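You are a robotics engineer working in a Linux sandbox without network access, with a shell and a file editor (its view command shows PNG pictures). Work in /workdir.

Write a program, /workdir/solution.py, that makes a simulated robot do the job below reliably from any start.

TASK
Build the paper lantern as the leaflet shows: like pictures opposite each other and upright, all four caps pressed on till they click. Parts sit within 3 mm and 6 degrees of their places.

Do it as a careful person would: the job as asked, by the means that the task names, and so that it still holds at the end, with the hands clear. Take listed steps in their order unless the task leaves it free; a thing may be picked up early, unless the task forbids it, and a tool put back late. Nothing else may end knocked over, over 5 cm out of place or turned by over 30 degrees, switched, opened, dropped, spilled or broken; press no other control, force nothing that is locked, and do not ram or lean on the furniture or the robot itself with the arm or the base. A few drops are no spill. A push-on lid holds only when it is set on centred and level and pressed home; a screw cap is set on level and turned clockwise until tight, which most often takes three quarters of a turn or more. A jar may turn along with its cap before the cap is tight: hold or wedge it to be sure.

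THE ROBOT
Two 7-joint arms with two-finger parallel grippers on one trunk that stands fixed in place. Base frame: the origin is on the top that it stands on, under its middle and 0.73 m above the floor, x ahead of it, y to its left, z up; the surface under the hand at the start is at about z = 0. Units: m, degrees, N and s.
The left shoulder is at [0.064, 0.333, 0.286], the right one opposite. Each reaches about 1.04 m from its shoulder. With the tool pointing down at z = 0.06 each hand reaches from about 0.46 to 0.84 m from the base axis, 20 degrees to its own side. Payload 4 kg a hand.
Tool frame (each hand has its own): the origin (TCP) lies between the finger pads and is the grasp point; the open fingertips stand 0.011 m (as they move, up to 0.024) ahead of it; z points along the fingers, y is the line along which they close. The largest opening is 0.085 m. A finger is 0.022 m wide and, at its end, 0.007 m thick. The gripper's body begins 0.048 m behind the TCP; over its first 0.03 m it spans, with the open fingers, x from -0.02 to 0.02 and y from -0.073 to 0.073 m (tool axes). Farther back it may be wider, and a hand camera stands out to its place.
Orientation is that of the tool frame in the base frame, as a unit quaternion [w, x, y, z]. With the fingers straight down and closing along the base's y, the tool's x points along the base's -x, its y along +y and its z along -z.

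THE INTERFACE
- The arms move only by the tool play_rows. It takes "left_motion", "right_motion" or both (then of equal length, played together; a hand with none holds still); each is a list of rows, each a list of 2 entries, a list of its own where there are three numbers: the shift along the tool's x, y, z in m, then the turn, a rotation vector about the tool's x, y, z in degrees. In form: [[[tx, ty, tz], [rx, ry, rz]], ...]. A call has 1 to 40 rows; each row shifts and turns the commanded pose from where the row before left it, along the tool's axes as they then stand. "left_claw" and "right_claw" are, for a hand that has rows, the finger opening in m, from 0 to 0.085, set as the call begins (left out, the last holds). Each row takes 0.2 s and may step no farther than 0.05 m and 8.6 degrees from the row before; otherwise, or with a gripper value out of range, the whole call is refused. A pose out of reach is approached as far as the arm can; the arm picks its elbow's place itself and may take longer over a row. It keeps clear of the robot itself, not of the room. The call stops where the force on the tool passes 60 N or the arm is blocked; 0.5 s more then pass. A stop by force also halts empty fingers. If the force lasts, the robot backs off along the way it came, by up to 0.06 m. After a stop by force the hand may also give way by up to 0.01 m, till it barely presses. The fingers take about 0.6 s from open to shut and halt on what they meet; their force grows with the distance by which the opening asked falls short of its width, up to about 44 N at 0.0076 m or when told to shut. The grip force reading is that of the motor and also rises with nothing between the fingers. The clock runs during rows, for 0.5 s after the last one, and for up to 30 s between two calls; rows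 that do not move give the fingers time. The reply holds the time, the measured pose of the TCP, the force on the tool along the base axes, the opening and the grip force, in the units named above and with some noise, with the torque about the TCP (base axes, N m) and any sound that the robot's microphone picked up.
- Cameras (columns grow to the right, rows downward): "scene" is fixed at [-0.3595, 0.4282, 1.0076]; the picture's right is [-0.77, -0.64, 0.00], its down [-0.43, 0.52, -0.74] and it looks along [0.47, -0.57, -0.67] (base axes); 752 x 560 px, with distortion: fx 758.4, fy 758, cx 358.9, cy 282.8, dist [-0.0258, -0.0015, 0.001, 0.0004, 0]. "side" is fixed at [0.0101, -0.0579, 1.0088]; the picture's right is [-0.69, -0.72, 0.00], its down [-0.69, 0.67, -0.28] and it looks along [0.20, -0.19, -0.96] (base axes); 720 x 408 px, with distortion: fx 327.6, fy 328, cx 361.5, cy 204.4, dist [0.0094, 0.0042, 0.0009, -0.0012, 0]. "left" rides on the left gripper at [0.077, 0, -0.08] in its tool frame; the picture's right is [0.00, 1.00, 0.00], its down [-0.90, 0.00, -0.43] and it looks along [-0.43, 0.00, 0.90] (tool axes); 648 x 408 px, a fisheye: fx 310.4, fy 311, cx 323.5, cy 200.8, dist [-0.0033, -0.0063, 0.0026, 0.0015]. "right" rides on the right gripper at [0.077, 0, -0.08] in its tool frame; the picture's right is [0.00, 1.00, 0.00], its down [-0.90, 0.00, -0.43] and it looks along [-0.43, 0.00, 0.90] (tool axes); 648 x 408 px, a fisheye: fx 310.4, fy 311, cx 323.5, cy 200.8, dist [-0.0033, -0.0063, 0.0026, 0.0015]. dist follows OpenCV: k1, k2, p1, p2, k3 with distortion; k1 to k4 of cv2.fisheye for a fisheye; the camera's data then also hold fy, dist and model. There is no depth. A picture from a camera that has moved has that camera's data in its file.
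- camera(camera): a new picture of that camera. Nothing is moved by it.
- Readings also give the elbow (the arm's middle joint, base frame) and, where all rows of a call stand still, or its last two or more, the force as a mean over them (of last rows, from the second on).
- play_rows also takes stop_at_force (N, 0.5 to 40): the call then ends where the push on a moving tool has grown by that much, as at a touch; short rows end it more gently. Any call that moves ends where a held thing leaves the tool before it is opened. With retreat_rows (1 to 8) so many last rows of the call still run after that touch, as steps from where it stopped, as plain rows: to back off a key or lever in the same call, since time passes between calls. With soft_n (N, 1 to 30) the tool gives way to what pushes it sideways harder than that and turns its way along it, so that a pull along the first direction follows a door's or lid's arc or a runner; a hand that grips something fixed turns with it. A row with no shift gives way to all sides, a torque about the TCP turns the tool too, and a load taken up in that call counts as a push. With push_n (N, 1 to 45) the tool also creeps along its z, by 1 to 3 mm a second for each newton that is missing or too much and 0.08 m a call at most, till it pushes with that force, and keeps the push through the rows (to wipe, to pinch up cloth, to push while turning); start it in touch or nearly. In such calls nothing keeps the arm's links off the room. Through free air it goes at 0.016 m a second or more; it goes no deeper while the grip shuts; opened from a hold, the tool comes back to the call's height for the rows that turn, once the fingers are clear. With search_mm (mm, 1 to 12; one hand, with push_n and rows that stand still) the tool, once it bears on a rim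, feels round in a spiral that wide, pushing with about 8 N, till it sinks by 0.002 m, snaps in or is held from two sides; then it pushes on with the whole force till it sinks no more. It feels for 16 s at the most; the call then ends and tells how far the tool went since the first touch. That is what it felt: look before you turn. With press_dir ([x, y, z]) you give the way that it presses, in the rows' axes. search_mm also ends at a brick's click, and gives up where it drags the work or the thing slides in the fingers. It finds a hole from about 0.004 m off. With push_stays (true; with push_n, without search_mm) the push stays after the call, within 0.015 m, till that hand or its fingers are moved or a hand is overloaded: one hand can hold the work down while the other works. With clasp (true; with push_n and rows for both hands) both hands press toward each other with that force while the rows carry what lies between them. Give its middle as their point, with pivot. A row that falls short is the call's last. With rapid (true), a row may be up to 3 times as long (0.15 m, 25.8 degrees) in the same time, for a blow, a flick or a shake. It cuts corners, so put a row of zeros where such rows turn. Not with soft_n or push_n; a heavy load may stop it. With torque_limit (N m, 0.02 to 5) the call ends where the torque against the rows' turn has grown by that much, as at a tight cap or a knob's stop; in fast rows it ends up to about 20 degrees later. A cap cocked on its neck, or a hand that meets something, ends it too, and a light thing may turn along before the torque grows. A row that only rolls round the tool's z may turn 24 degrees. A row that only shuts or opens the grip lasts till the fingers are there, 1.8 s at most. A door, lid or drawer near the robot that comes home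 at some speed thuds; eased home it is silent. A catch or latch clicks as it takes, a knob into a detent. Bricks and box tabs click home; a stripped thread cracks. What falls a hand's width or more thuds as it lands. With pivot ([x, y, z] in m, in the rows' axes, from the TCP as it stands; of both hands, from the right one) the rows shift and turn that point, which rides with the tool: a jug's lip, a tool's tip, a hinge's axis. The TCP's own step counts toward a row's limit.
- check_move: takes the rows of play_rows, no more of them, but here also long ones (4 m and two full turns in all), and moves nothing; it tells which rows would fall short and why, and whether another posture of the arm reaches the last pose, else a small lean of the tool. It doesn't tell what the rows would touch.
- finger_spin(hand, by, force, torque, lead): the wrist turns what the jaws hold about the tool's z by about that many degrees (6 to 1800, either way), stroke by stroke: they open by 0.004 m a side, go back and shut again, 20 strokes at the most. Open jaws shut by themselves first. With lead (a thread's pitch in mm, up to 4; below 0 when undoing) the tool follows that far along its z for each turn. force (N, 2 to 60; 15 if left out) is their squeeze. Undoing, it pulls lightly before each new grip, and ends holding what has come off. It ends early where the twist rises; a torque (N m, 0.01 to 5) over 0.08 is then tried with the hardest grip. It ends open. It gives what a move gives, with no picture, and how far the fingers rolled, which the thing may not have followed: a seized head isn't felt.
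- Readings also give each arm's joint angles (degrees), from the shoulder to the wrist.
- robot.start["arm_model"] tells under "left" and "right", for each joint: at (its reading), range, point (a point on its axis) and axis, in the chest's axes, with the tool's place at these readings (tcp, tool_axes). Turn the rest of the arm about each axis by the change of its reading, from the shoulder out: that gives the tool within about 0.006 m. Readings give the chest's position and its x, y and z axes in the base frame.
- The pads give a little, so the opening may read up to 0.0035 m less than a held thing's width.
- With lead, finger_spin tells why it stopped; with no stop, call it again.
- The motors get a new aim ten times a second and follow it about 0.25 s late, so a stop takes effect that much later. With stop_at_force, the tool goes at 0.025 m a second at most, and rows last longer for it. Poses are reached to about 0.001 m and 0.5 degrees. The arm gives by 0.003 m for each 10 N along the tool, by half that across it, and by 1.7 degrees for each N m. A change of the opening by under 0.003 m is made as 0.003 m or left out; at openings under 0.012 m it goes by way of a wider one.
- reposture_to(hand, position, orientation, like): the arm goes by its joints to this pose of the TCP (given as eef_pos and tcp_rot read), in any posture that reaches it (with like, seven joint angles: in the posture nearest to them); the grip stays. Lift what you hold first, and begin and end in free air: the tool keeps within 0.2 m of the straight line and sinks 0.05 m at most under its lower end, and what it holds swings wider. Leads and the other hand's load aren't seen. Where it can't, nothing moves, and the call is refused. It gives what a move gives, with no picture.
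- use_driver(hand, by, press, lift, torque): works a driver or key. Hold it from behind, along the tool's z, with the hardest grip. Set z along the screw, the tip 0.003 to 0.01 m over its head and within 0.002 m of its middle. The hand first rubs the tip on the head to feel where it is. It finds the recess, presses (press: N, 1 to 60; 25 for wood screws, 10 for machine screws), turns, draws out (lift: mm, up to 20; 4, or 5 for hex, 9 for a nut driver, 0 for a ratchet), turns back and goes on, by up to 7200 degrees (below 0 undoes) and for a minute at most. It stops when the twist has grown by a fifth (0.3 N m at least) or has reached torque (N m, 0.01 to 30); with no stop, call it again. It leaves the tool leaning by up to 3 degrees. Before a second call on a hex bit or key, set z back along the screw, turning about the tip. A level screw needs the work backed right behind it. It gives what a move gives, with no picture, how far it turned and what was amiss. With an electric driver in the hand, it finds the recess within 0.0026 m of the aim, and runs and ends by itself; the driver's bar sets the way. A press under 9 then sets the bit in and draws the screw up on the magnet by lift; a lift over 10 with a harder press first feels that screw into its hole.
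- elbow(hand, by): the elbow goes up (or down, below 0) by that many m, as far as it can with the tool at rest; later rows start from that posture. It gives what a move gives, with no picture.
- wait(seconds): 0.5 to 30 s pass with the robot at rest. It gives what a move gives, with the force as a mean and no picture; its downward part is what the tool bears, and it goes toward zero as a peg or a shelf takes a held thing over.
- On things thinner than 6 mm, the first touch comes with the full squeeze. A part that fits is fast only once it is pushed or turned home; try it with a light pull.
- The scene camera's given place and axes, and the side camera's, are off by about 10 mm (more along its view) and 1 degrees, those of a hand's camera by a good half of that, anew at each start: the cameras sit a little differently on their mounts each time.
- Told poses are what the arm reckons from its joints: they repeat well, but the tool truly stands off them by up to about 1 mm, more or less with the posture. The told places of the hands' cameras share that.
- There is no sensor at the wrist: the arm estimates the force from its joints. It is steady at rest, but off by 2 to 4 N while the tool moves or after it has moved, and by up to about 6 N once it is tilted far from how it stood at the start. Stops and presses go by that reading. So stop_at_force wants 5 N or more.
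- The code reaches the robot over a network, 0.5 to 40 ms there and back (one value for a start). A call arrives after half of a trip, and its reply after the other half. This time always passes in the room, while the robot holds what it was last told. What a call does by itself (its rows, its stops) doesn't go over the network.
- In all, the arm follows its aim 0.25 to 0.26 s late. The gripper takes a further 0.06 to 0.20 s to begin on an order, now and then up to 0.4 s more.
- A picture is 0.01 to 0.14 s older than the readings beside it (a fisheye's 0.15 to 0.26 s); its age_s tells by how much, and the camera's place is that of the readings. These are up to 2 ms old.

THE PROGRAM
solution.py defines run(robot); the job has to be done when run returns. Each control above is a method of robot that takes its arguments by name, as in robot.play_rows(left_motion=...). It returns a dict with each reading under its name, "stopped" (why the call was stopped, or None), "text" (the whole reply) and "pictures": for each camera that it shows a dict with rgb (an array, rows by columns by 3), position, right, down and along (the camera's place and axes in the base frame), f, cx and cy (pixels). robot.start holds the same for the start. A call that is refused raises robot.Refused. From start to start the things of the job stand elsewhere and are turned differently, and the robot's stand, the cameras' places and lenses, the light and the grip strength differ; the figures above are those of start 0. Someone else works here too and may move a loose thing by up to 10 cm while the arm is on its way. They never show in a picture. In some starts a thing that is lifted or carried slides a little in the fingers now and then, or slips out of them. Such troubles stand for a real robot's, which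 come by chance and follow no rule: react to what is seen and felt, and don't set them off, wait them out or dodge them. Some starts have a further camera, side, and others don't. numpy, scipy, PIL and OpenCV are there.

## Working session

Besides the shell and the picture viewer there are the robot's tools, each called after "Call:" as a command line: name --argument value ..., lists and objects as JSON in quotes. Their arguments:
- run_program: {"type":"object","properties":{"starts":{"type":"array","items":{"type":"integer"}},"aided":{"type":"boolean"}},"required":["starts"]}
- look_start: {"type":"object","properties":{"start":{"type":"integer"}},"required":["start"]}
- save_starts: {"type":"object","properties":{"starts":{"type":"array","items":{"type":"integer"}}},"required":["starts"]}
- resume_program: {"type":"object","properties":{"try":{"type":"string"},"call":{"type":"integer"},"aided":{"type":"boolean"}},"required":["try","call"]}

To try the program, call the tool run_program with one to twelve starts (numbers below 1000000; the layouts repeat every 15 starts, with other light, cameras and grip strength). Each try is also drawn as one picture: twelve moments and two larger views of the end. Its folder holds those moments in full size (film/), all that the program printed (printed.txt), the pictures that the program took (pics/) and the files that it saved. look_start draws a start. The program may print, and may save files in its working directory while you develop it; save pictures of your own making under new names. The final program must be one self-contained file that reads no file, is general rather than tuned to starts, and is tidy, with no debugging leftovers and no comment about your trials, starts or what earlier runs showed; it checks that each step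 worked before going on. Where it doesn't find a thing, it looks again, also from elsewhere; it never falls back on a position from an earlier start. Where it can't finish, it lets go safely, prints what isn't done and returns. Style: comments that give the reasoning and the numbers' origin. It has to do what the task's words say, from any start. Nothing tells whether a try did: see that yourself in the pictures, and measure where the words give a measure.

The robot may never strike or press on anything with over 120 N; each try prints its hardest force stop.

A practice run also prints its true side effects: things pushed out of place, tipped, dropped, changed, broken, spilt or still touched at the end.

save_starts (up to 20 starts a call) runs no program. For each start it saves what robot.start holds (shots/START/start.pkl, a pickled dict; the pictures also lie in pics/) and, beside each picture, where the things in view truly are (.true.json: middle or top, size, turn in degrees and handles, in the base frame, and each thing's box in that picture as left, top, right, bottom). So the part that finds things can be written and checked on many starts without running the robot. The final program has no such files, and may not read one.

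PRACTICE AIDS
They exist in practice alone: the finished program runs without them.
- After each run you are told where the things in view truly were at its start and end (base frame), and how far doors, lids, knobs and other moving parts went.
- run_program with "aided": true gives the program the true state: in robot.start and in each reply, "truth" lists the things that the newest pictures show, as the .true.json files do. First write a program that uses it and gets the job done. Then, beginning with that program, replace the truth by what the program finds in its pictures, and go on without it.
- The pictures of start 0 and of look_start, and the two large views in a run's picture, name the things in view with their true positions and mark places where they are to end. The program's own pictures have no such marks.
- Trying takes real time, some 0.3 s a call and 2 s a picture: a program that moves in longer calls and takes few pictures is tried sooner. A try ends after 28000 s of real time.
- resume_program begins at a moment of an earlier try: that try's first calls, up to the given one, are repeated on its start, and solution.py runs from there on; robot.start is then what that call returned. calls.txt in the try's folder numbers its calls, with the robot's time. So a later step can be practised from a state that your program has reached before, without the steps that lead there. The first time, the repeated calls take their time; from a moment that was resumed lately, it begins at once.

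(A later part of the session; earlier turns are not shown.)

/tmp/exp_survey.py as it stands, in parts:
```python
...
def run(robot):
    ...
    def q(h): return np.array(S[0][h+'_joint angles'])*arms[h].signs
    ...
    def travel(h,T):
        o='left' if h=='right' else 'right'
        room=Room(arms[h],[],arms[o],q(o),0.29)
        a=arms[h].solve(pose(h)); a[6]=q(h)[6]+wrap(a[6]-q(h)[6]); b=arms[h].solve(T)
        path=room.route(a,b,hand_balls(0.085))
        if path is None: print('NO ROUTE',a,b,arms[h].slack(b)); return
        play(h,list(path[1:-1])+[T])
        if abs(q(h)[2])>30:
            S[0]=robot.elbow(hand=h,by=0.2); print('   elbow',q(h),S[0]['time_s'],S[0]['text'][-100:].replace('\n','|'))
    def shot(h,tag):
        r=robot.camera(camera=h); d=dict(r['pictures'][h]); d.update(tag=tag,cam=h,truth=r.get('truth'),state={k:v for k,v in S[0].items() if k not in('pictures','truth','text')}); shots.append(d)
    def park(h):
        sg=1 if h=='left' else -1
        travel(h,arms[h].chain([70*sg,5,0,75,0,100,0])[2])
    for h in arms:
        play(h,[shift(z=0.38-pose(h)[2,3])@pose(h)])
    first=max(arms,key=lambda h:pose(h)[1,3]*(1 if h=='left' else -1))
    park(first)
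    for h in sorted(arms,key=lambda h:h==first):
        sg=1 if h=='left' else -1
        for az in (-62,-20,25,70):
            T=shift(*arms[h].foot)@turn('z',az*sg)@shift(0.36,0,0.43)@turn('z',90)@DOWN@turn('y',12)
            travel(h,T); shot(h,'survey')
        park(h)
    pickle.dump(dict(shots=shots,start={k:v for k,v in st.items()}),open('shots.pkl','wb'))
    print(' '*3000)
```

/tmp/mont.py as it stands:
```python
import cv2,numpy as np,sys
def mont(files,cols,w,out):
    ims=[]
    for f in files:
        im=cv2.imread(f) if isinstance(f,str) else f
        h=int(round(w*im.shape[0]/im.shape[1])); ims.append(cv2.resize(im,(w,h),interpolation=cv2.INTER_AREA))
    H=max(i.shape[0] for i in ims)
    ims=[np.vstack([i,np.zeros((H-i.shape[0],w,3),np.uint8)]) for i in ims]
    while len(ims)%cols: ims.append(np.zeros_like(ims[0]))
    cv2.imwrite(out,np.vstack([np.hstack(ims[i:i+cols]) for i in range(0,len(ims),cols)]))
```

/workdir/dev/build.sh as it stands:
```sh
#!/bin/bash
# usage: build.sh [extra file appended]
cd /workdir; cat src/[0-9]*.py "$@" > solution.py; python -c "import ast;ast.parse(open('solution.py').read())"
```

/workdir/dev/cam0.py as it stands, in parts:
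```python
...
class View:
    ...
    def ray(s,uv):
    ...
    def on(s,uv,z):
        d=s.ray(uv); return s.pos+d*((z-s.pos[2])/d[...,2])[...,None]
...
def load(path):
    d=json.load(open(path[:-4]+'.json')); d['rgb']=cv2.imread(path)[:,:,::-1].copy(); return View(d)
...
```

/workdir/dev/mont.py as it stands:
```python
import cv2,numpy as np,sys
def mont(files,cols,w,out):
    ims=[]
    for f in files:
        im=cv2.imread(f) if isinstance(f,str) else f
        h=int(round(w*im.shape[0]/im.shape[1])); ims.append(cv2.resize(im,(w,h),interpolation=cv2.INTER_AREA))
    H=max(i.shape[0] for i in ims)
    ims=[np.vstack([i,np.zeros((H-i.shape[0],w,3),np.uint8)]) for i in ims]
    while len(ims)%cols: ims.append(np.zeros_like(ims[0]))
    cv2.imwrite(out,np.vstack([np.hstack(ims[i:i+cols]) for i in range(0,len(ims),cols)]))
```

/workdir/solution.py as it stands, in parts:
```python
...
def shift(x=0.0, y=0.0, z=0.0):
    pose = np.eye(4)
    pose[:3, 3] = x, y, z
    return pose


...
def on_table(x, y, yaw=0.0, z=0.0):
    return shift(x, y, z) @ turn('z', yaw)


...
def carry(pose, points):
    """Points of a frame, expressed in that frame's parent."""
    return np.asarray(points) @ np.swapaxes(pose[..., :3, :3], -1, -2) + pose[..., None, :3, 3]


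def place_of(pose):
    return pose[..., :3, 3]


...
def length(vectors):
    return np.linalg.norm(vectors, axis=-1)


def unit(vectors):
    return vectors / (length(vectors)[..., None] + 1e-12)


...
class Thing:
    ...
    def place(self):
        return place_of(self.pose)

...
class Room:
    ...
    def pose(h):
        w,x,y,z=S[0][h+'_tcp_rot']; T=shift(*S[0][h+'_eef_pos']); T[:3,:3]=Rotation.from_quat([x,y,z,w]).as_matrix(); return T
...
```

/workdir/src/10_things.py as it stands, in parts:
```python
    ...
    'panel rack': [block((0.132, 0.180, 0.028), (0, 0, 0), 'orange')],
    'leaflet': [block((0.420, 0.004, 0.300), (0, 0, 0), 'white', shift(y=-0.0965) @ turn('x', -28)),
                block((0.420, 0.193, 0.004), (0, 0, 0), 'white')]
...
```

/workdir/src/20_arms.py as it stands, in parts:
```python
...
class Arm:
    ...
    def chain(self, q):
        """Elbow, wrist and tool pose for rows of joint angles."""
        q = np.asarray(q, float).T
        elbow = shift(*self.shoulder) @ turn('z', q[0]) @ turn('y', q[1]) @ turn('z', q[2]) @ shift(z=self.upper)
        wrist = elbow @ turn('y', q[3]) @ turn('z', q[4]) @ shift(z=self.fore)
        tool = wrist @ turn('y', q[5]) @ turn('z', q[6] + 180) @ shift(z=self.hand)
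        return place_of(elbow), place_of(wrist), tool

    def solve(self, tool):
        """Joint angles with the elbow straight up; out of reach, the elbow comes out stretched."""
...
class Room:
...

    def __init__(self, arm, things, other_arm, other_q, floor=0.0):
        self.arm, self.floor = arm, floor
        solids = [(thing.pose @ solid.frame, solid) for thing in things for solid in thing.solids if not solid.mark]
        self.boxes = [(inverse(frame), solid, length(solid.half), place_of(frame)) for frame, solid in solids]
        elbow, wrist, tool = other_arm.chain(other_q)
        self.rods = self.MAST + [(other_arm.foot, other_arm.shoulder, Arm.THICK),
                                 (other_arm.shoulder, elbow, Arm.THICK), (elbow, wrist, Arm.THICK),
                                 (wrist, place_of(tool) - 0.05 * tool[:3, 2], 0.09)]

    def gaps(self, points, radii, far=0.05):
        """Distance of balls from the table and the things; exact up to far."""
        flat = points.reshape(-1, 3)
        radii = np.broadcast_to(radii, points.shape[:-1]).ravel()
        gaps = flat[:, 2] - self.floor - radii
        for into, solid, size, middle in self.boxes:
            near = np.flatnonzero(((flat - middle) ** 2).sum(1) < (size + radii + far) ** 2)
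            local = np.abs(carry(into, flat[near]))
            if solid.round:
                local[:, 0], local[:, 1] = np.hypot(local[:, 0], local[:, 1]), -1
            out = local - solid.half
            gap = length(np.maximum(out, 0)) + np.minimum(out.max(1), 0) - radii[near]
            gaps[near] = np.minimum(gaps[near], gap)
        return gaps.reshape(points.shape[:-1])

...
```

Call:
run_program --starts '[0,3]' --aided true

```text
start 0: the program ran to its end; ended at 8 s after 10 calls; force stops 0; side effects: none; picture: runs/011_start0/film.png
truly, at the start (base frame, m): lantern base middle [0.272, -0.188, 0.013], turned -66.0 degrees; battery candle middle [0.03, -0.193, 0.036], turned 2.0 degrees; grooved post middle [0.342, -0.397, 0.095], turned -106.0 degrees; grooved post middle [0.329, -0.445, 0.095], turned -16.0 degrees; grooved post middle [0.315, -0.493, 0.095], turned -106.0 degrees; grooved post middle [0.301, -0.541, 0.095], turned 164.0 degrees; toadstool panel middle [0.201, 0.03, 0.071], turned -92.0 degrees; fir panel middle [0.246, 0.029, 0.071], turned -92.0 degrees; toadstool panel middle [0.336, 0.026, 0.071], turned -92.0 degrees; fir panel middle [0.291, 0.027, 0.071], turned -92.0 degrees; crown frame middle [0.061, -0.575, 0.006], turned -9.0 degrees; post cap middle [0.059, -0.069, 0.011], turned -114.0 degrees; post cap middle [0.028, -0.255, 0.011], turned 112.0 degrees; post cap middle [0.17, -0.352, 0.011], turned 143.0 degrees; post cap middle [0.141, -0.434, 0.011], turned -18.0 degrees; panel rack middle [0.266, 0.028, 0.014], turned -92.0 degrees
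truly, at the end (base frame, m): lantern base middle [0.272, -0.188, 0.013], turned -66.0 degrees; battery candle middle [0.03, -0.193, 0.036], turned 2.0 degrees; grooved post middle [0.342, -0.397, 0.095], turned -106.0 degrees; grooved post middle [0.329, -0.445, 0.095], turned -16.0 degrees; grooved post middle [0.315, -0.493, 0.095], turned -106.0 degrees; grooved post middle [0.301, -0.541, 0.095], turned 164.0 degrees; toadstool panel middle [0.201, 0.03, 0.071], turned -92.0 degrees; fir panel middle [0.246, 0.029, 0.071], turned -92.0 degrees; toadstool panel middle [0.336, 0.026, 0.071], turned -92.0 degrees; fir panel middle [0.291, 0.027, 0.071], turned -92.0 degrees; crown frame middle [0.061, -0.575, 0.006], turned -9.0 degrees; post cap middle [0.059, -0.069, 0.011], turned -114.0 degrees; post cap middle [0.028, -0.255, 0.011], turned 112.0 degrees; post cap middle [0.17, -0.352, 0.011], turned 143.0 degrees; post cap middle [0.141, -0.434, 0.011], turned -18.0 degrees; paper lantern leaflet middle [0.526, -0.309, 0.133], turned -96.0 degrees

start 3: the program ran to its end; ended at 8 s after 10 calls; force stops 0; side effects: none; picture: runs/011_start3/film.png
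truly, at the start (base frame, m): lantern base middle [0.468, 0.016, 0.013], turned 157.0 degrees; battery candle middle [0.621, -0.165, 0.036], turned -122.0 degrees; grooved post middle [0.37, 0.16, 0.095], turned 90.0 degrees; grooved post middle [0.37, 0.21, 0.095], turned -180.0 degrees; grooved post middle [0.37, 0.26, 0.095], turned 90.0 degrees; grooved post middle [0.37, 0.31, 0.095], turned 0.0 degrees; toadstool panel middle [0.506, -0.322, 0.071], turned 57.0 degrees; fir panel middle [0.468, -0.297, 0.071], turned 57.0 degrees; toadstool panel middle [0.393, -0.249, 0.071], turned 57.0 degrees; fir panel middle [0.431, -0.273, 0.071], turned 57.0 degrees; crown frame middle [0.51, 0.35, 0.006], turned 96.0 degrees; post cap middle [0.639, 0.172, 0.011], turned 50.0 degrees; post cap middle [0.618, -0.009, 0.011], turned 107.0 degrees; post cap middle [0.409, -0.129, 0.011], turned -164.0 degrees; post cap middle [0.636, 0.055, 0.011], turned 165.0 degrees; panel rack middle [0.451, -0.286, 0.014], turned 57.0 degrees
truly, at the end (base frame, m): lantern base middle [0.468, 0.016, 0.013], turned 157.0 degrees; battery candle middle [0.621, -0.165, 0.036], turned -122.0 degrees; grooved post middle [0.37, 0.16, 0.095], turned 90.0 degrees; grooved post middle [0.37, 0.21, 0.095], turned -180.0 degrees; grooved post middle [0.37, 0.26, 0.095], turned 90.0 degrees; grooved post middle [0.37, 0.31, 0.095], turned 0.0 degrees; toadstool panel middle [0.506, -0.322, 0.071], turned 57.0 degrees; fir panel middle [0.468, -0.297, 0.071], turned 57.0 degrees; toadstool panel middle [0.393, -0.249, 0.071], turned 57.0 degrees; fir panel middle [0.431, -0.273, 0.071], turned 57.0 degrees; crown frame middle [0.51, 0.35, 0.006], turned 96.0 degrees; post cap middle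 [0.639, 0.172, 0.011], turned 50.0 degrees; post cap middle [0.618, -0.009, 0.011], turned 107.0 degrees; post cap middle [0.409, -0.129, 0.011], turned -164.0 degrees; post cap middle [0.636, 0.055, 0.011], turned 165.0 degrees; panel rack middle [0.451, -0.286, 0.014], turned 57.0 degrees
```

```bash
cd /workdir; cat runs/011_start*/printed.txt | cut -c1-260 | grep -v '^ *$'
```

```text
left 3 err [-0.399  0.001  0.701] [-0.115 -0.     0.   ] q [-53.2  25.6   4.2  59.9  -1.8  94.4 130.2] nom [-51.  26.   0.  60.   0.  94. 129.] None False 1.2
right 1 err [ 0.4   -0.001  0.098] [ 0. -0. -0.] q [  0.4  10.8 -35.3  82.7   6.4  88.4 145.5] nom [-27.  10.   0.  82.   0.  88. 153.] None False 1.9
NO ROUTE [-27.454  10.169   0.     81.716   0.207  87.964 152.654] [-70.   5.   0.  75.   0. 100.  -0.] 14.0
NO ROUTE [-51.126  25.758   0.     59.68    0.018  94.4   128.646] [-51.866   7.191   0.     77.418 -11.91   97.372  98.806] 16.62783781858043
NO ROUTE [-51.126  25.758   0.     59.68    0.018  94.4   128.646] [ -9.866   7.191   0.     77.418 -11.91   97.372  98.806] 16.62783781858043
NO ROUTE [-51.126  25.758   0.     59.68    0.018  94.4   128.646] [ 35.134   7.191   0.     77.418 -11.91   97.372  98.806] 16.62783781858043
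NO ROUTE [-51.126  25.758   0.     59.68    0.018  94.4   128.646] [ 80.134   7.191   0.     77.418 -11.91   97.372  98.806] 16.62783781858043
NO ROUTE [-51.126  25.758   0.     59.68    0.018  94.4   128.646] [ 70.   5.   0.  75.  -0. 100.  -0.] 14.0
NO ROUTE [-27.454  10.169   0.     81.716   0.207  87.964 152.654] [ 72.134   7.195   0.     77.42  -11.91   97.366  98.807] 16.633864529502773
NO ROUTE [-27.454  10.169   0.     81.716   0.207  87.964 152.654] [ 30.134   7.195   0.     77.42  -11.91   97.366  98.807] 16.63386452950276
NO ROUTE [-27.454  10.169   0.     81.716   0.207  87.964 152.654] [-14.866   7.195   0.     77.42  -11.91   97.366  98.807] 16.633864529502773
NO ROUTE [-27.454  10.169   0.     81.716   0.207  87.964 152.654] [-59.866   7.195   0.     77.42  -11.91   97.366  98.807] 16.63386452950276
NO ROUTE [-27.454  10.169   0.     81.716   0.207  87.964 152.654] [-70.   5.   0.  75.   0. 100.  -0.] 14.0
left 2 err [-0.101 -0.101 -0.6  ] [-0.115  0.115  0.   ] q [-15.9  21.4 -24.2  68.6   8.6  91.6 141.6] nom [-31.  20.   0.  69.   0.  91. 149.] None False 1.0
right 2 err [-0.599 -0.101  0.301] [0.115 0.115 0.   ] q [ -46.4   33.6   90.3   80.   -33.9   98.3 -141.7] nom [   4.   10.    0.   81.    0.   88. -176.] None False 1.9
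NO ROUTE [   3.516   10.245    0.      81.616    0.222   88.011 -176.492] [-70.   5.   0.  75.   0. 100.  -0.] 14.0
NO ROUTE [-31.251  19.59    0.     69.159   0.     91.251 148.749] [-51.866   7.182   0.     77.445 -11.909  97.355  98.809] 16.64500752629216
NO ROUTE [-31.251  19.59    0.     69.159   0.     91.251 148.749] [ -9.866   7.182   0.     77.445 -11.909  97.355  98.809] 16.64500752629216
NO ROUTE [-31.251  19.59    0.     69.159   0.     91.251 148.749] [ 35.134   7.182   0.     77.445 -11.909  97.355  98.809] 16.64500752629216
NO ROUTE [-31.251  19.59    0.     69.159   0.     91.251 148.749] [ 80.134   7.182   0.     77.445 -11.909  97.355  98.809] 16.64500752629216
NO ROUTE [-31.251  19.59    0.     69.159   0.     91.251 148.749] [ 70.   5.   0.  75.  -0. 100.  -0.] 13.999999999999986
NO ROUTE [   3.516   10.245    0.      81.616    0.222   88.011 -176.492] [ 72.134   7.187   0.     77.461 -11.909  97.334  98.814] 16.665797323475672
NO ROUTE [   3.516   10.245    0.      81.616    0.222   88.011 -176.492] [ 30.134   7.187   0.     77.461 -11.909  97.334  98.814] 16.665797323475672
NO ROUTE [   3.516   10.245    0.      81.616    0.222   88.011 -176.492] [-14.866   7.187   0.     77.461 -11.909  97.334  98.814] 16.665797323475672
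NO ROUTE [   3.516   10.245    0.      81.616    0.222   88.011 -176.492] [-59.866   7.187   0.     77.461 -11.909  97.334  98.814] 16.665797323475687
NO ROUTE [   3.516   10.245    0.      81.616    0.222   88.011 -176.492] [-70.   5.   0.  75.   0. 100.  -0.] 14.0
```

```bash
cd /workdir; python - <<'E'
s=open('src/20_arms.py').read()
s=s.replace("gaps = flat[:, 2] - self.floor - radii","gaps = flat[:, 2] - radii")
s=s.replace("other_arm, other_q, floor=0.0):\n        self.arm, self.floor = arm, floor","other_arm, other_q):\n        self.arm = arm")
open('src/20_arms.py','w').write(s)
s=open('/tmp/exp_survey.py').read()
s=s.replace("q(o),0.29)","q(o))")
s=s.replace("""    park(first)
""","""    def rep(h,qq):
        T=arms[h].chain(qq)[2]; x,y,z,w=Rotation.from_matrix(T[:3,:3]).as_quat()
        S[0]=robot.reposture_to(hand=h,position=T[:3,3].tolist(),orientation=[w,x,y,z],like=(np.array(qq)*arms[h].signs).tolist()); print('rep',h,q(h),S[0]['time_s'])
    for h in sorted(arms,key=lambda h:h!=first): rep(h,[70*(1 if h=='left' else -1),5,0,75,0,100,0])
""")
open('/tmp/exp_survey.py','w').write(s)
E
dev/build.sh /tmp/exp_survey.py
```

```text
(no output)
```

Call:
run_program --starts '[0]' --aided true

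```text
start 0: the program ran to its end; ended at 63 s after 28 calls; force stops 0; side effects: none; picture: runs/012_start0/film.png
truly, at the start (base frame, m): lantern base middle [0.272, -0.188, 0.013], turned -66.0 degrees; battery candle middle [0.03, -0.193, 0.036], turned 2.0 degrees; grooved post middle [0.342, -0.397, 0.095], turned -106.0 degrees; grooved post middle [0.329, -0.445, 0.095], turned -16.0 degrees; grooved post middle [0.315, -0.493, 0.095], turned -106.0 degrees; grooved post middle [0.301, -0.541, 0.095], turned 164.0 degrees; toadstool panel middle [0.201, 0.03, 0.071], turned -92.0 degrees; fir panel middle [0.246, 0.029, 0.071], turned -92.0 degrees; toadstool panel middle [0.336, 0.026, 0.071], turned -92.0 degrees; fir panel middle [0.291, 0.027, 0.071], turned -92.0 degrees; crown frame middle [0.061, -0.575, 0.006], turned -9.0 degrees; post cap middle [0.059, -0.069, 0.011], turned -114.0 degrees; post cap middle [0.028, -0.255, 0.011], turned 112.0 degrees; post cap middle [0.17, -0.352, 0.011], turned 143.0 degrees; post cap middle [0.141, -0.434, 0.011], turned -18.0 degrees; panel rack middle [0.266, 0.028, 0.014], turned -92.0 degrees
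truly, at the end (base frame, m): lantern base middle [0.272, -0.188, 0.013], turned -66.0 degrees; battery candle middle [0.03, -0.193, 0.036], turned 2.0 degrees; grooved post middle [0.342, -0.397, 0.095], turned -106.0 degrees; grooved post middle [0.329, -0.445, 0.095], turned -16.0 degrees; grooved post middle [0.315, -0.493, 0.095], turned -106.0 degrees; grooved post middle [0.301, -0.541, 0.095], turned 164.0 degrees; toadstool panel middle [0.201, 0.03, 0.071], turned -92.0 degrees; fir panel middle [0.246, 0.029, 0.071], turned -92.0 degrees; toadstool panel middle [0.336, 0.026, 0.071], turned -92.0 degrees; fir panel middle [0.291, 0.027, 0.071], turned -92.0 degrees; crown frame middle [0.061, -0.575, 0.006], turned -9.0 degrees; post cap middle [0.059, -0.069, 0.011], turned -114.0 degrees; post cap middle [0.028, -0.255, 0.011], turned 112.0 degrees; post cap middle [0.17, -0.352, 0.011], turned 143.0 degrees; post cap middle [0.141, -0.434, 0.011], turned -18.0 degrees
```

```bash
cd /workdir; cat runs/012_start*/printed.txt | cut -c1-260 | grep -v '^ *$'
```

```text
left 3 err [-0.399  0.001  0.701] [-0.115 -0.     0.   ] q [-53.2  25.6   4.2  59.9  -1.8  94.4 130.2] nom [-51.  26.   0.  60.   0.  94. 129.] None False 1.2
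right 1 err [ 0.4   -0.001  0.098] [ 0. -0. -0.] q [  0.4  10.8 -35.3  82.7   6.4  88.4 145.5] nom [-27.  10.   0.  82.   0.  88. 153.] None False 1.9
rep right [-69.6   4.9  -1.   75.    0.3 100.   -0.7] 9.9
rep left [ 68.8   5.2   1.7  74.7  -0.2 100.3   0.5] 17.1
left 54 err [ 0.027 -0.319 -3.774] [0.403 0.388 0.087] q [ -4.1  16.2 -66.2  76.5   3.3  95.7  82.9] nom [-52.   7.   0.  77. -12.  97.  99.] None False 29.0
   elbow [ -9.4  13.3 -56.1  76.7  -0.6  95.6  87. ] 30.1 |chest position: [0.0, -0.0, 0.2857]|chest axes: [[1.0, 0.0, 0.0], [0.0, 1.0, 0.0], [0.0, 0.0, 1.0]]
left 6 err [-1.126  0.898 -0.651] [ 0.184 -0.228 -0.299] q [ 21.   10.3 -38.6  76.3  -5.9  96.4  92.5] nom [-10.   7.   0.  77. -12.  97.  99.] None False 32.6
   elbow [ 21.   10.3 -38.5  76.3  -5.9  96.4  92.5] 33.4 |chest position: [0.0, -0.0, 0.2857]|chest axes: [[1.0, 0.0, 0.0], [0.0, 1.0, 0.0], [0.0, 0.0, 1.0]]
left 7 err [ 0.01  -0.134  1.638] [-0.107  0.086  0.038] q [ 48.6   7.9 -16.1  76.7  -9.7  97.2  96.6] nom [ 35.   7.   0.  77. -12.  97.  99.] None False 35.4
left 7 err [ 0.327  0.657 -0.237] [-0.022 -0.118 -0.158] q [ 74.5   7.1   7.2  77.7 -12.9  97.5 100.3] nom [ 80.   7.   0.  77. -12.  97.  99.] None False 37.4
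left 20 err [-0.304 -0.051 -0.106] [-0.    0.   -0.11] q [ 60.5   4.8  11.   75.3  -0.9 100.    1.5] nom [ 70.   5.   0.  75.  -0. 100.  -0.] None False 42.7
right 23 err [-0.815  0.957 -1.295] [ 0.277 -0.14   0.096] q [ 31.6  12.7  52.6  76.  -21.6 100.4 108.6] nom [ 72.   7.   0.  77. -12.  97.  99.] None False 47.8
   elbow [ 57.8   8.1  16.8  76.9 -14.1  97.9 100.8] 49.8 |chest position: [0.0, -0.0, 0.2857]|chest axes: [[1.0, 0.0, 0.0], [0.0, 1.0, 0.0], [0.0, 0.0, 1.0]]
right 6 err [ 0.034 -1.169 -0.302] [ 0.142 -0.003 -0.016] q [ 32.2   7.   -2.7  77.6 -11.6  97.3  98.3] nom [ 30.   7.   0.  77. -12.  97.  99.] None False 52.3
right 7 err [ 0.074 -0.801 -0.903] [ 0.036  0.44  -0.204] q [  4.7   6.9 -24.   78.3  -8.7  96.5  95.2] nom [-15.   7.   0.  77. -12.  97.  99.] None False 54.4
right 7 err [0.65  1.071 1.059] [ 0.002 -0.006  0.156] q [-22.9   8.1 -44.9  78.3  -6.3  96.4  91.6] nom [-60.   7.   0.  77. -12.  97.  99.] None False 57.0
   elbow [-22.9   8.1 -44.9  78.3  -6.3  96.4  91.6] 57.9 |chest position: [0.0, -0.0, 0.2857]|chest axes: [[1.0, 0.0, 0.0], [0.0, 1.0, 0.0], [0.0, 0.0, 1.0]]
right 20 err [0.413 0.325 0.461] [ 0.254 -0.038  0.204] q [-35.6   4.8 -39.1  76.1   2.9 100.   -4.2] nom [-70.   5.   0.  75.   0. 100.  -0.] None False 62.4
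   elbow [-35.6   4.8 -39.1  76.1   2.9 100.   -4.1] 63.2 |chest position: [0.0, -0.0, 0.2857]|chest axes: [[1.0, 0.0, 0.0], [0.0, 1.0, 0.0], [0.0, 0.0, 1.0]]
```

```bash
cd /workdir; python -c "
import sys; sys.path.insert(0,'dev')
from cam0 import *
from mont import mont
S=pickle.load(open('runs/012_start0/shots.pkl','rb'))['shots']
mont([d['rgb'][:,:,::-1].copy() for d in S],3,648,'/tmp/m1.png')
"
```

```text
(no output)
```

View /tmp/m1.png

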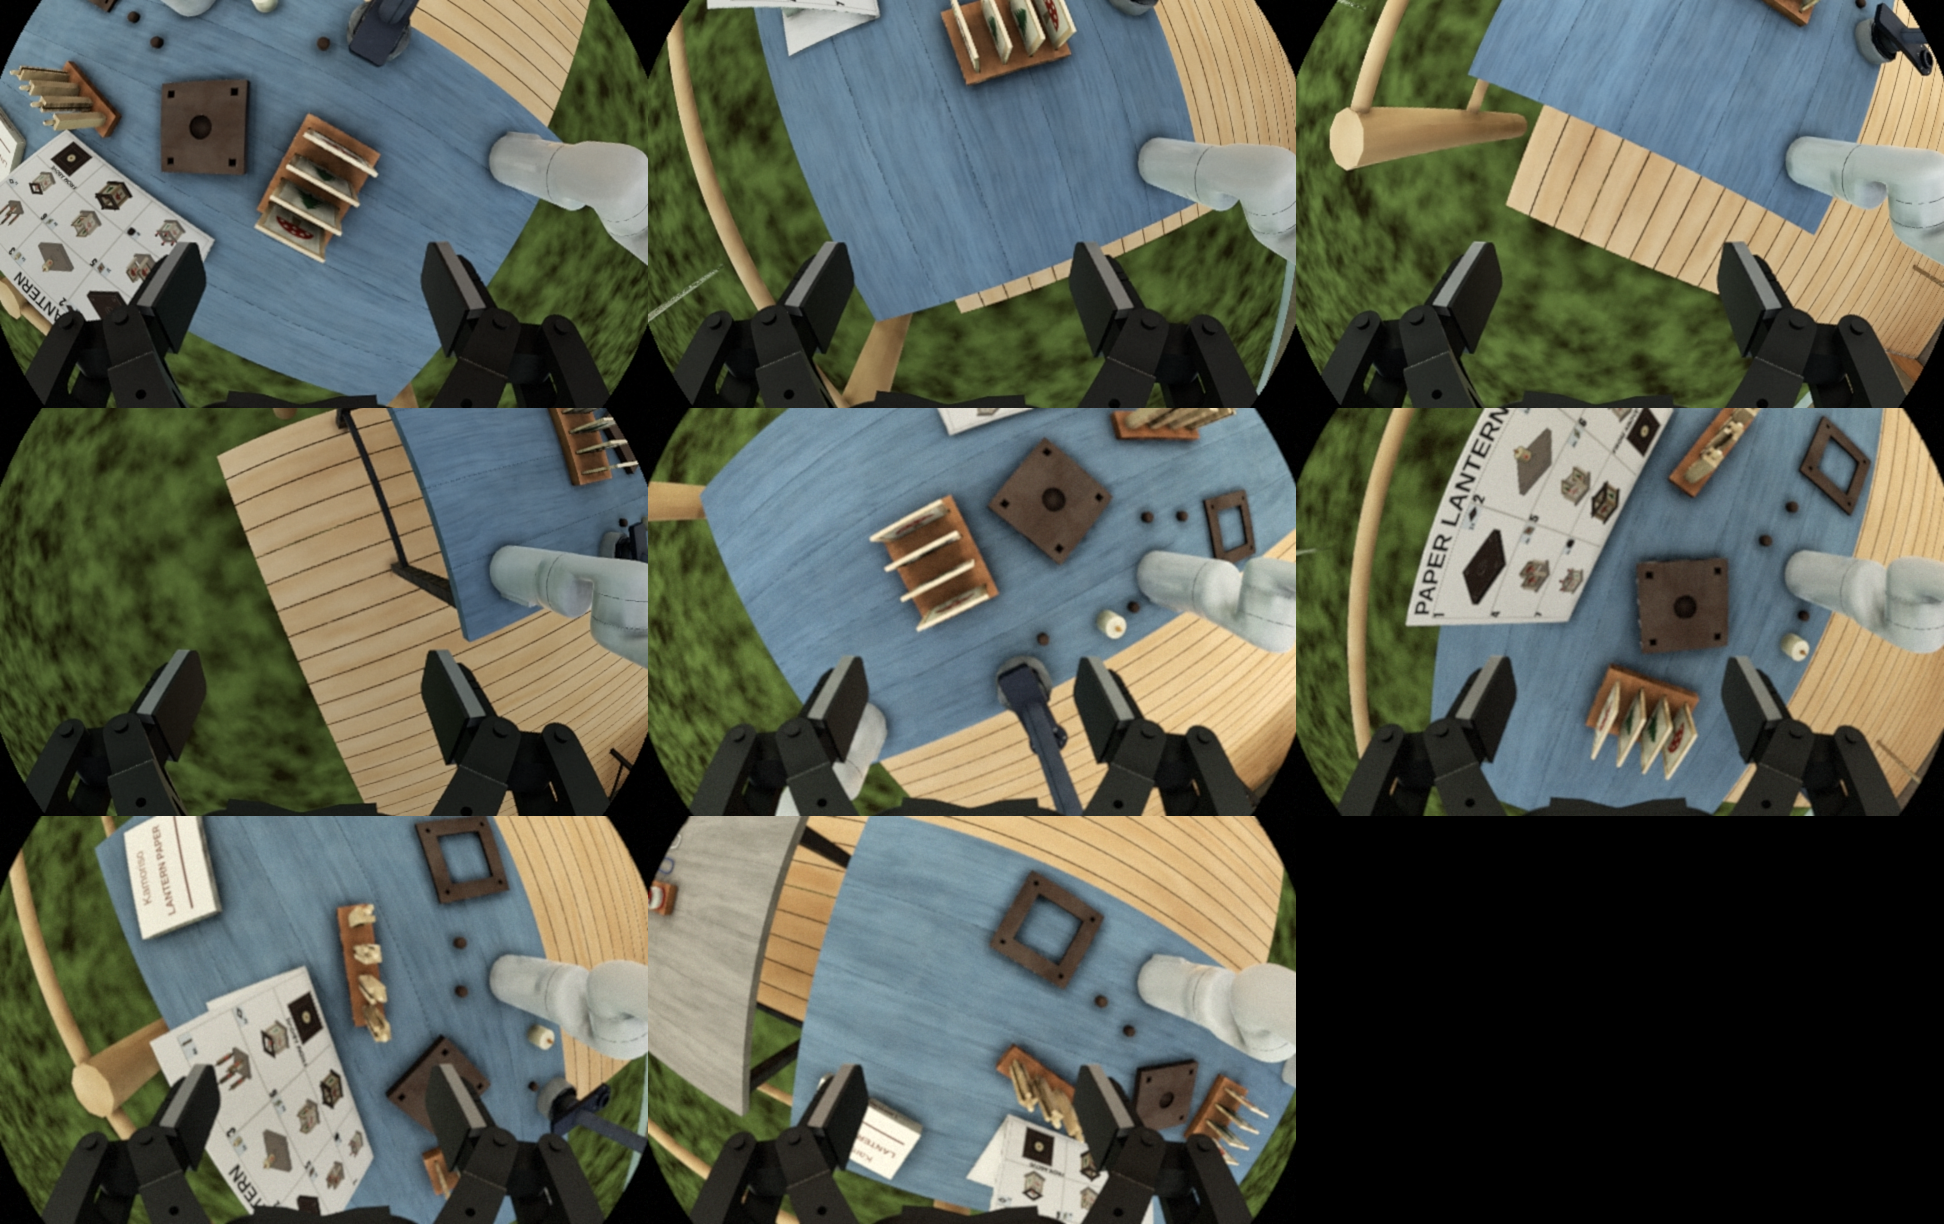

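```bash
cd /workdir; python -c "
import sys; sys.path.insert(0,'dev')
from cam0 import *
D=pickle.load(open('runs/012_start0/shots.pkl','rb')); S=D['shots']
def tri(obs):
    A=np.zeros((3,3));b=np.zeros(3)
    for v,uv in obs:
        d=v.ray(np.array(uv,float)); M=np.eye(3)-np.outer(d,d); A+=M;b+=M@v.pos
    return np.linalg.solve(A,b)
sc=View(D['start']['pictures']['scene'])
print('post top',tri([(View(S[6]),(93,1087-816)),(sc,(143*1.504,73*1.504))]))
print('corner post', View(S[2]).on(np.array([1522-1296,124.]),-0.73), View(S[2]).on(np.array([1345-1296,140.]),0.3), View(S[2]).on(np.array([1345-1296,140.]),0.2))
print('leaflet top right corner',tri([(View(S[6]),(151,1043-816)),(sc,(192*1.504,62*1.504))]))
"
```

```text
post top [ 0.8092 -0.5065  0.1646]
corner post [ 0.7898  0.5795 -0.73  ] [0.6636 0.538  0.3   ] [0.7754 0.5862 0.2   ]
leaflet top right corner [ 0.5737 -0.5182  0.2757]
```

Call:
save_starts --starts '[20,21,22,23,24,25,26,27,28,29,30,31,32,33,34,35,36,37,38,39]'

```text
shots/20: start.pkl, pics/000_scene.true.json, pics/000_right.true.json, pics/000_left.true.json, pics/000_side.true.json
shots/21: start.pkl, pics/000_scene.true.json, pics/000_right.true.json, pics/000_left.true.json, pics/000_side.true.json
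shots/22: start.pkl, pics/000_scene.true.json, pics/000_right.true.json, pics/000_left.true.json, pics/000_side.true.json
shots/23: start.pkl, pics/000_scene.true.json, pics/000_right.true.json, pics/000_left.true.json, pics/000_side.true.json
shots/24: start.pkl, pics/000_scene.true.json, pics/000_right.true.json, pics/000_left.true.json, pics/000_side.true.json
shots/25: start.pkl, pics/000_scene.true.json, pics/000_right.true.json, pics/000_left.true.json, pics/000_side.true.json
shots/26: start.pkl, pics/000_scene.true.json, pics/000_right.true.json, pics/000_left.true.json, pics/000_side.true.json
shots/27: start.pkl, pics/000_scene.true.json, pics/000_right.true.json, pics/000_left.true.json, pics/000_side.true.json
shots/28: start.pkl, pics/000_scene.true.json, pics/000_right.true.json, pics/000_left.true.json, pics/000_side.true.json
shots/29: start.pkl, pics/000_scene.true.json, pics/000_right.true.json, pics/000_left.true.json, pics/000_side.true.json
shots/30: start.pkl, pics/000_scene.true.json, pics/000_right.true.json, pics/000_left.true.json, pics/000_side.true.json
shots/31: start.pkl, pics/000_scene.true.json, pics/000_right.true.json, pics/000_left.true.json, pics/000_side.true.json
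shots/32: start.pkl, pics/000_scene.true.json, pics/000_right.true.json, pics/000_left.true.json, pics/000_side.true.json
shots/33: start.pkl, pics/000_scene.true.json, pics/000_right.true.json, pics/000_left.true.json, pics/000_side.true.json
shots/34: start.pkl, pics/000_scene.true.json, pics/000_right.true.json, pics/000_left.true.json, pics/000_side.true.json
shots/35: start.pkl, pics/000_scene.true.json, pics/000_right.true.json, pics/000_left.true.json, pics/000_side.true.json
shots/36: start.pkl, pics/000_scene.true.json, pics/000_right.true.json, pics/000_left.true.json, pics/000_side.true.json
shots/37: start.pkl, pics/000_scene.true.json, pics/000_right.true.json, pics/000_left.true.json, pics/000_side.true.json
shots/38: start.pkl, pics/000_scene.true.json, pics/000_right.true.json, pics/000_left.true.json, pics/000_side.true.json
shots/39: start.pkl, pics/000_scene.true.json, pics/000_right.true.json, pics/000_left.true.json, pics/000_side.true.json
```

```bash
cd /workdir; cat > src/30_vision.py <<'E'
# ----------------------------------------------------------------------------------------- seeing

class View:
    """One picture of a hand's fisheye camera."""

    def __init__(self, picture):
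        self.told = shift(*picture['position'])
        self.told[:3, :3] = Rotation.from_matrix(
            np.array([picture['right'], picture['down'], picture['along']]).T).as_matrix()
        self.pose = self.told
        self.focus = np.array([picture['f'], picture['fy']])
        self.centre = np.array([picture['cx'], picture['cy']])
        self.bend = np.r_[np.array(picture['dist'])[::-1], 1]
        self.rgb = picture['rgb']

    def pixels(self, points):
        local = (points - place_of(self.pose)) @ self.pose[:3, :3]
        side = np.hypot(local[..., 0], local[..., 1]) + 1e-12
        angle = np.minimum(np.arctan2(side, local[..., 2]), 1.5)
        return local[..., :2] * (angle * np.polyval(self.bend, angle ** 2) / side)[..., None] * self.focus + self.centre

    def rays(self, pixels):
        flat = (pixels - self.centre) / self.focus
        angle = bent = length(flat)
        for _ in range(4):
            angle = bent / np.polyval(self.bend, angle ** 2)
        local = np.concatenate([unit(flat) * np.sin(angle)[..., None], np.cos(angle)[..., None]], -1)
        return local @ self.pose[:3, :3].T


def cast(eye, rays, things):
    """For each ray: how far off the first solid is, and its number in the list that comes third."""
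    depth, first = np.full(len(rays), np.inf), np.full(len(rays), -1)
    pieces = [(thing, solid) for thing in things for solid in thing.solids]
    for number, (thing, solid) in enumerate(pieces):
        toward = place_of(thing.pose @ solid.frame) - eye
        reach = toward @ toward - solid.half @ solid.half
        near = np.flatnonzero(rays @ toward > (np.sqrt(reach) if reach > 0 else -np.inf))
        if len(near):
            normals = solid.faces[:, :3] @ thing.pose[:3, :3].T
            outside = normals @ (eye - thing.place) + solid.faces[:, 3]
            closing = rays[near] @ normals.T
            crossing = -outside / np.where(closing == 0, 1e-12, closing)
            enters = np.where(closing < 0, crossing, -np.inf).max(1)
            leaves = np.where(closing >= 0, crossing, np.inf).min(1)
            hit = (0 < enters) & (enters < np.minimum(leaves, depth[near]))
            depth[near[hit]], first[near[hit]] = enters[hit], number
    return depth, first, pieces


E
cat > dev/common.py <<'E'
import sys,pickle,json,glob,time,os; sys.path.insert(0,'/workdir'); sys.path.insert(0,'/workdir/dev')
from solution import *
from mont import mont
np.set_printoptions(precision=3,suppress=True,linewidth=200)
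NAMES={'lantern base':'base','battery candle':'candle','grooved post':'post','toadstool panel':'panel','fir panel':'panel','crown frame':'crown','post cap':'cap','panel rack':'panel rack','paper lantern leaflet':'leaflet'}
def truth_things(L,racks=True):
    T=[]
    for t in L:
        k=NAMES.get(t['name'])
        if not k: continue
        c=t['centre']; th=Thing(k,on_table(c[0],c[1],t['yaw'],c[2]-t['size'][2]/2 if k in('post','panel') or c[2]>0.04 and k!='leaflet' else 0))
        if k=='panel': th.picture=t['name'].split()[0]
        T.append(th)
    P=[t for t in T if t.kind=='post']
    if racks and len(P)==4:
        xy=np.array([p.place[:2] for p in P]); d=np.linalg.svd(xy-xy.mean(0))[2][0]
        T.append(Thing('post rack',on_table(*xy.mean(0),np.degrees(np.arctan2(d[1],d[0])))))
    return T
def layout(s):
    seen={}
    files=[f for ss in range(s%15,60,15) for f in glob.glob(f'/workdir/shots/{ss}/pics/*.true.json')]
    L=[t for f in files for t in json.load(open(f))['things']]
    for f in glob.glob('/workdir/dev/extra_truth/%d_*.json'%(s%15)): L+=json.load(open(f))
    for t in L:
        if not any(k[0]==t['name'] and np.linalg.norm(np.array(k[1])-t['centre'])<0.01 for k in seen): seen[(t['name'],tuple(t['centre']))]=t
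    return truth_things(list(seen.values()))
def draw(view,things,scale=2,im=None,col=(255,0,255)):
    if im is None: im=cv2.resize(view.rgb,None,fx=scale,fy=scale,interpolation=cv2.INTER_CUBIC)[:,:,::-1].copy()
    for th in things:
        for s in th.solids:
            P=carry(th.pose,s.points); eye=place_of(view.pose); d=unit(P.mean(0)-eye); a=unit(np.cross(d,[0.3,0.5,0.8])); b=np.cross(d,a)
            r=P-eye; z=r@d
            if z.min()<=0.001: continue
            h=ConvexHull(np.c_[r@a/z,r@b/z]).vertices
            for i,j in zip(h,np.roll(h,1)):
                uv=view.pixels(np.linspace(P[i],P[j],8)); cv2.polylines(im,[np.int32(((uv+.5)*scale-.5)*16)],False,col,1,cv2.LINE_AA,4)
    return im
E
dev/build.sh; python - <<'E'
import sys; sys.path.insert(0,'/workdir/dev')
from common import *
print([ (s,[k for k,n in [('leaflet',1),('panel rack',1),('post rack',1),('cap',4),('panel',4),('crown',1),('candle',1)] if sum(t.kind==k for t in layout(s))!=n]) for s in range(15)])
D=pickle.load(open('runs/012_start0/shots.pkl','rb'))['shots']
T=layout(0)+truth_things([t for t in D[5]['truth'] if 'leaf' in t['name']])
ims=[draw(View(D[i]),T) for i in (5,6)]
mont(ims,1,1296,'/tmp/m1.png')
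E
```

```text
[(0, []), (1, ['panel rack']), (2, ['panel rack']), (3, ['leaflet']), (4, ['panel rack']), (5, ['panel rack']), (6, ['leaflet']), (7, ['panel rack']), (8, ['panel rack']), (9, ['leaflet']), (10, ['panel rack']), (11, ['panel rack']), (12, ['panel rack']), (13, ['leaflet']), (14, ['leaflet'])]
```

View /tmp/m1.png

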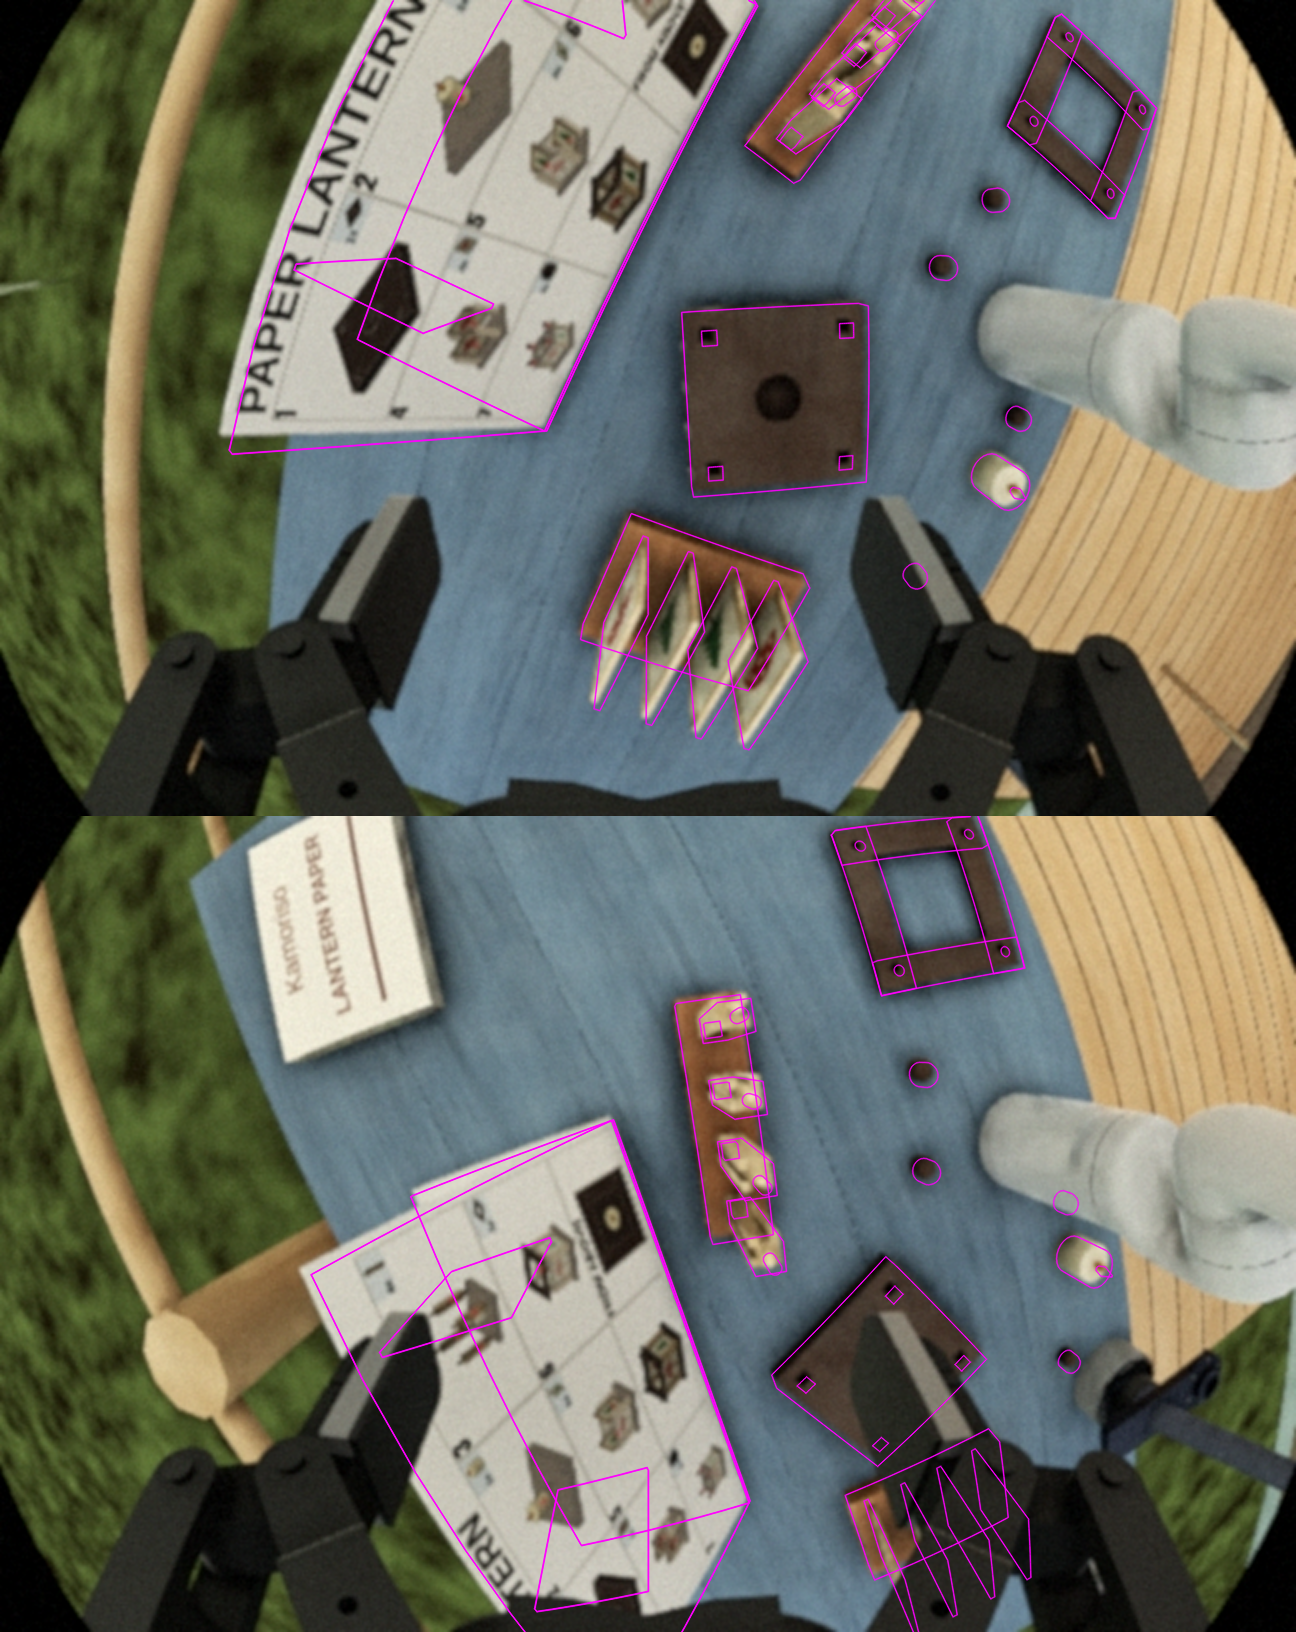

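```bash
cd /workdir; sed -i "s/turn('x', -28)),/turn('x', -30)),/; s/shift(y=-0.0965) @/shift(0, -0.0945, 0.004) @/" src/10_things.py; dev/build.sh; cat > /tmp/colstat.py <<'E'
import sys; sys.path.insert(0,'/workdir/dev')
from common import *
out={}
tabs=[]
for s in range(40):
    m=pickle.load(open(f'/workdir/shots/{s}/start.pkl','rb')); T=layout(s)
    for h in('left','right'):
        v=View(m['pictures'][h]); H,W=v.rgb.shape[:2]
        g=np.stack(np.meshgrid(np.arange(0,W,2),np.arange(0,H,2)),-1).astype(float); r=v.rays(g).reshape(-1,3)
        d,f,P=cast(place_of(v.pose),r,T); f=f.reshape(g.shape[:2])
        im=cv2.GaussianBlur(v.rgb.astype(np.float32),(0,0),0.8)[::2,::2]
        ok=(g[...,1]<230)&(length(g-v.centre)<300)
        blue=np.where(ok,im[...,2]-im[...,0],0); thr=0.6*np.percentile(blue[ok],98)
        sel=blue>thr
        if sel.mean()<0.03 or thr<8: continue
        tab=np.median(im[sel],0); tabs.append(np.r_[s,tab,sel.mean()])
        lg=np.log((im+4)/(tab+4))
        ft=np.stack([lg.mean(-1),lg[...,0]-lg[...,2],lg[...,1]-(lg[...,0]+lg[...,2])/2],-1)
        out.setdefault('table',[]).append(ft[sel][::5])
        for n,(th,so) in enumerate(P):
            mk=cv2.erode(np.uint8((f==n)&ok),np.ones((5,5) if th.kind not in('cap',) else (3,3),np.uint8))>0
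            if mk.sum()>4: out.setdefault(th.kind+':'+so.colour,[]).append(ft[mk])
        fm=(g[...,1]>330)&(np.abs(np.abs(g[...,0]-324)-200)<25)
        out.setdefault('finger',[]).append(ft[fm])
print(np.array(tabs).round(2)[::3])
for k,v in out.items():
    A=np.vstack(v); med=np.array([np.median(x,0) for x in v])
    print('%-20s'%k,len(v),'pix 5/50/95',np.percentile(A,[5,50,95],axis=0).T.round(2).tolist(),' med min/max',med.min(0).round(2),med.max(0).round(2))
E
python /tmp/colstat.py
```

```text
[[  0.   117.59 148.41 169.87   0.26]
 [  1.   118.74 146.44 162.53   0.24]
 [  3.    90.83 114.03 131.41   0.27]
 [  4.   113.62 142.93 160.46   0.25]
 [  6.   101.68 125.25 140.04   0.28]
 [  7.    97.18 115.15 128.23   0.23]
 [  9.   121.04 149.4  167.66   0.3 ]
 [ 10.   109.26 133.08 146.95   0.25]
 [ 12.   113.6  145.6  168.59   0.36]
 [ 13.   103.44 130.95 150.93   0.32]
 [ 15.   127.09 152.74 172.24   0.3 ]
 [ 16.   124.66 156.91 176.61   0.26]
 [ 18.   108.16 137.61 156.31   0.26]
 [ 19.   111.19 136.99 150.88   0.25]
 [ 21.    77.29  94.73 108.48   0.27]
 [ 22.   104.38 131.37 148.92   0.22]
 [ 24.    94.28 116.11 132.92   0.27]
 [ 25.   112.06 135.64 150.28   0.28]
 [ 27.   103.66 128.74 144.42   0.17]
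 [ 28.   100.36 125.25 144.95   0.28]
 [ 30.   106.64 142.48 167.05   0.26]
 [ 31.   117.63 141.23 154.68   0.25]
 [ 33.    81.59 100.08 111.84   0.26]
 [ 34.    94.31 118.35 133.52   0.25]
 [ 36.    76.59  98.3  115.39   0.27]
 [ 37.   113.15 140.35 158.51   0.24]
 [ 39.    88.31 111.6  129.79   0.29]]
table                80 pix 5/50/95 [[-0.25, 0.0, 0.12], [-0.04, 0.0, 0.04], [-0.01, -0.0, 0.01]]  med min/max [-0.   -0.02 -0.01] [0.   0.01 0.  ]
base:brown           64 pix 5/50/95 [[-1.66, -0.63, -0.47], [0.63, 0.71, 0.82], [-0.09, -0.06, -0.04]]  med min/max [-0.73  0.47 -0.08] [-0.5   0.78 -0.05]
post:wood            177 pix 5/50/95 [[-1.11, -0.06, 0.32], [0.6, 0.79, 1.12], [-0.0, 0.05, 0.1]]  med min/max [-1.51 -0.01 -0.01] [0.55 1.15 0.1 ]
panel:wood           122 pix 5/50/95 [[-1.26, 0.08, 0.49], [0.45, 0.61, 1.15], [-0.15, 0.03, 0.31]]  med min/max [-1.22  0.48 -0.11] [0.5  1.18 0.14]
panel rack:orange    30 pix 5/50/95 [[-1.08, -0.63, -0.1], [0.97, 1.18, 1.34], [-0.04, -0.01, 0.02]]  med min/max [-0.84  1.05 -0.03] [-0.2   1.26  0.01]
leaflet:white        76 pix 5/50/95 [[-1.27, 0.4, 0.53], [0.33, 0.38, 0.69], [-0.06, -0.03, -0.0]]  med min/max [-0.17  0.05 -0.04] [0.53 0.45 0.04]
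post rack:orange     61 pix 5/50/95 [[-1.01, -0.42, -0.16], [0.79, 1.19, 1.33], [-0.06, -0.03, 0.01]]  med min/max [-1.52  0.63 -0.06] [-0.2   1.37  0.02]
finger               80 pix 5/50/95 [[-2.79, -1.58, -0.1], [0.26, 0.38, 0.81], [-0.05, 0.02, 0.18]]  med min/max [-2.05  0.28 -0.02] [-1.28  0.52  0.08]
cap:brown            117 pix 5/50/95 [[-2.12, -0.97, -0.25], [-0.0, 0.72, 0.92], [-0.1, -0.06, 0.0]]  med min/max [-2.49  0.   -0.09] [-0.07  0.91  0.01]
candle:white         16 pix 5/50/95 [[-0.32, 0.47, 0.7], [0.42, 0.5, 0.63], [-0.01, 0.01, 0.07]]  med min/max [ 0.01  0.46 -0.01] [0.66 0.62 0.07]
crown:brown          95 pix 5/50/95 [[-1.07, -0.68, -0.48], [0.54, 0.72, 0.8], [-0.07, -0.06, -0.03]]  med min/max [-2.21  0.45 -0.07] [-0.38  0.8  -0.03]
```

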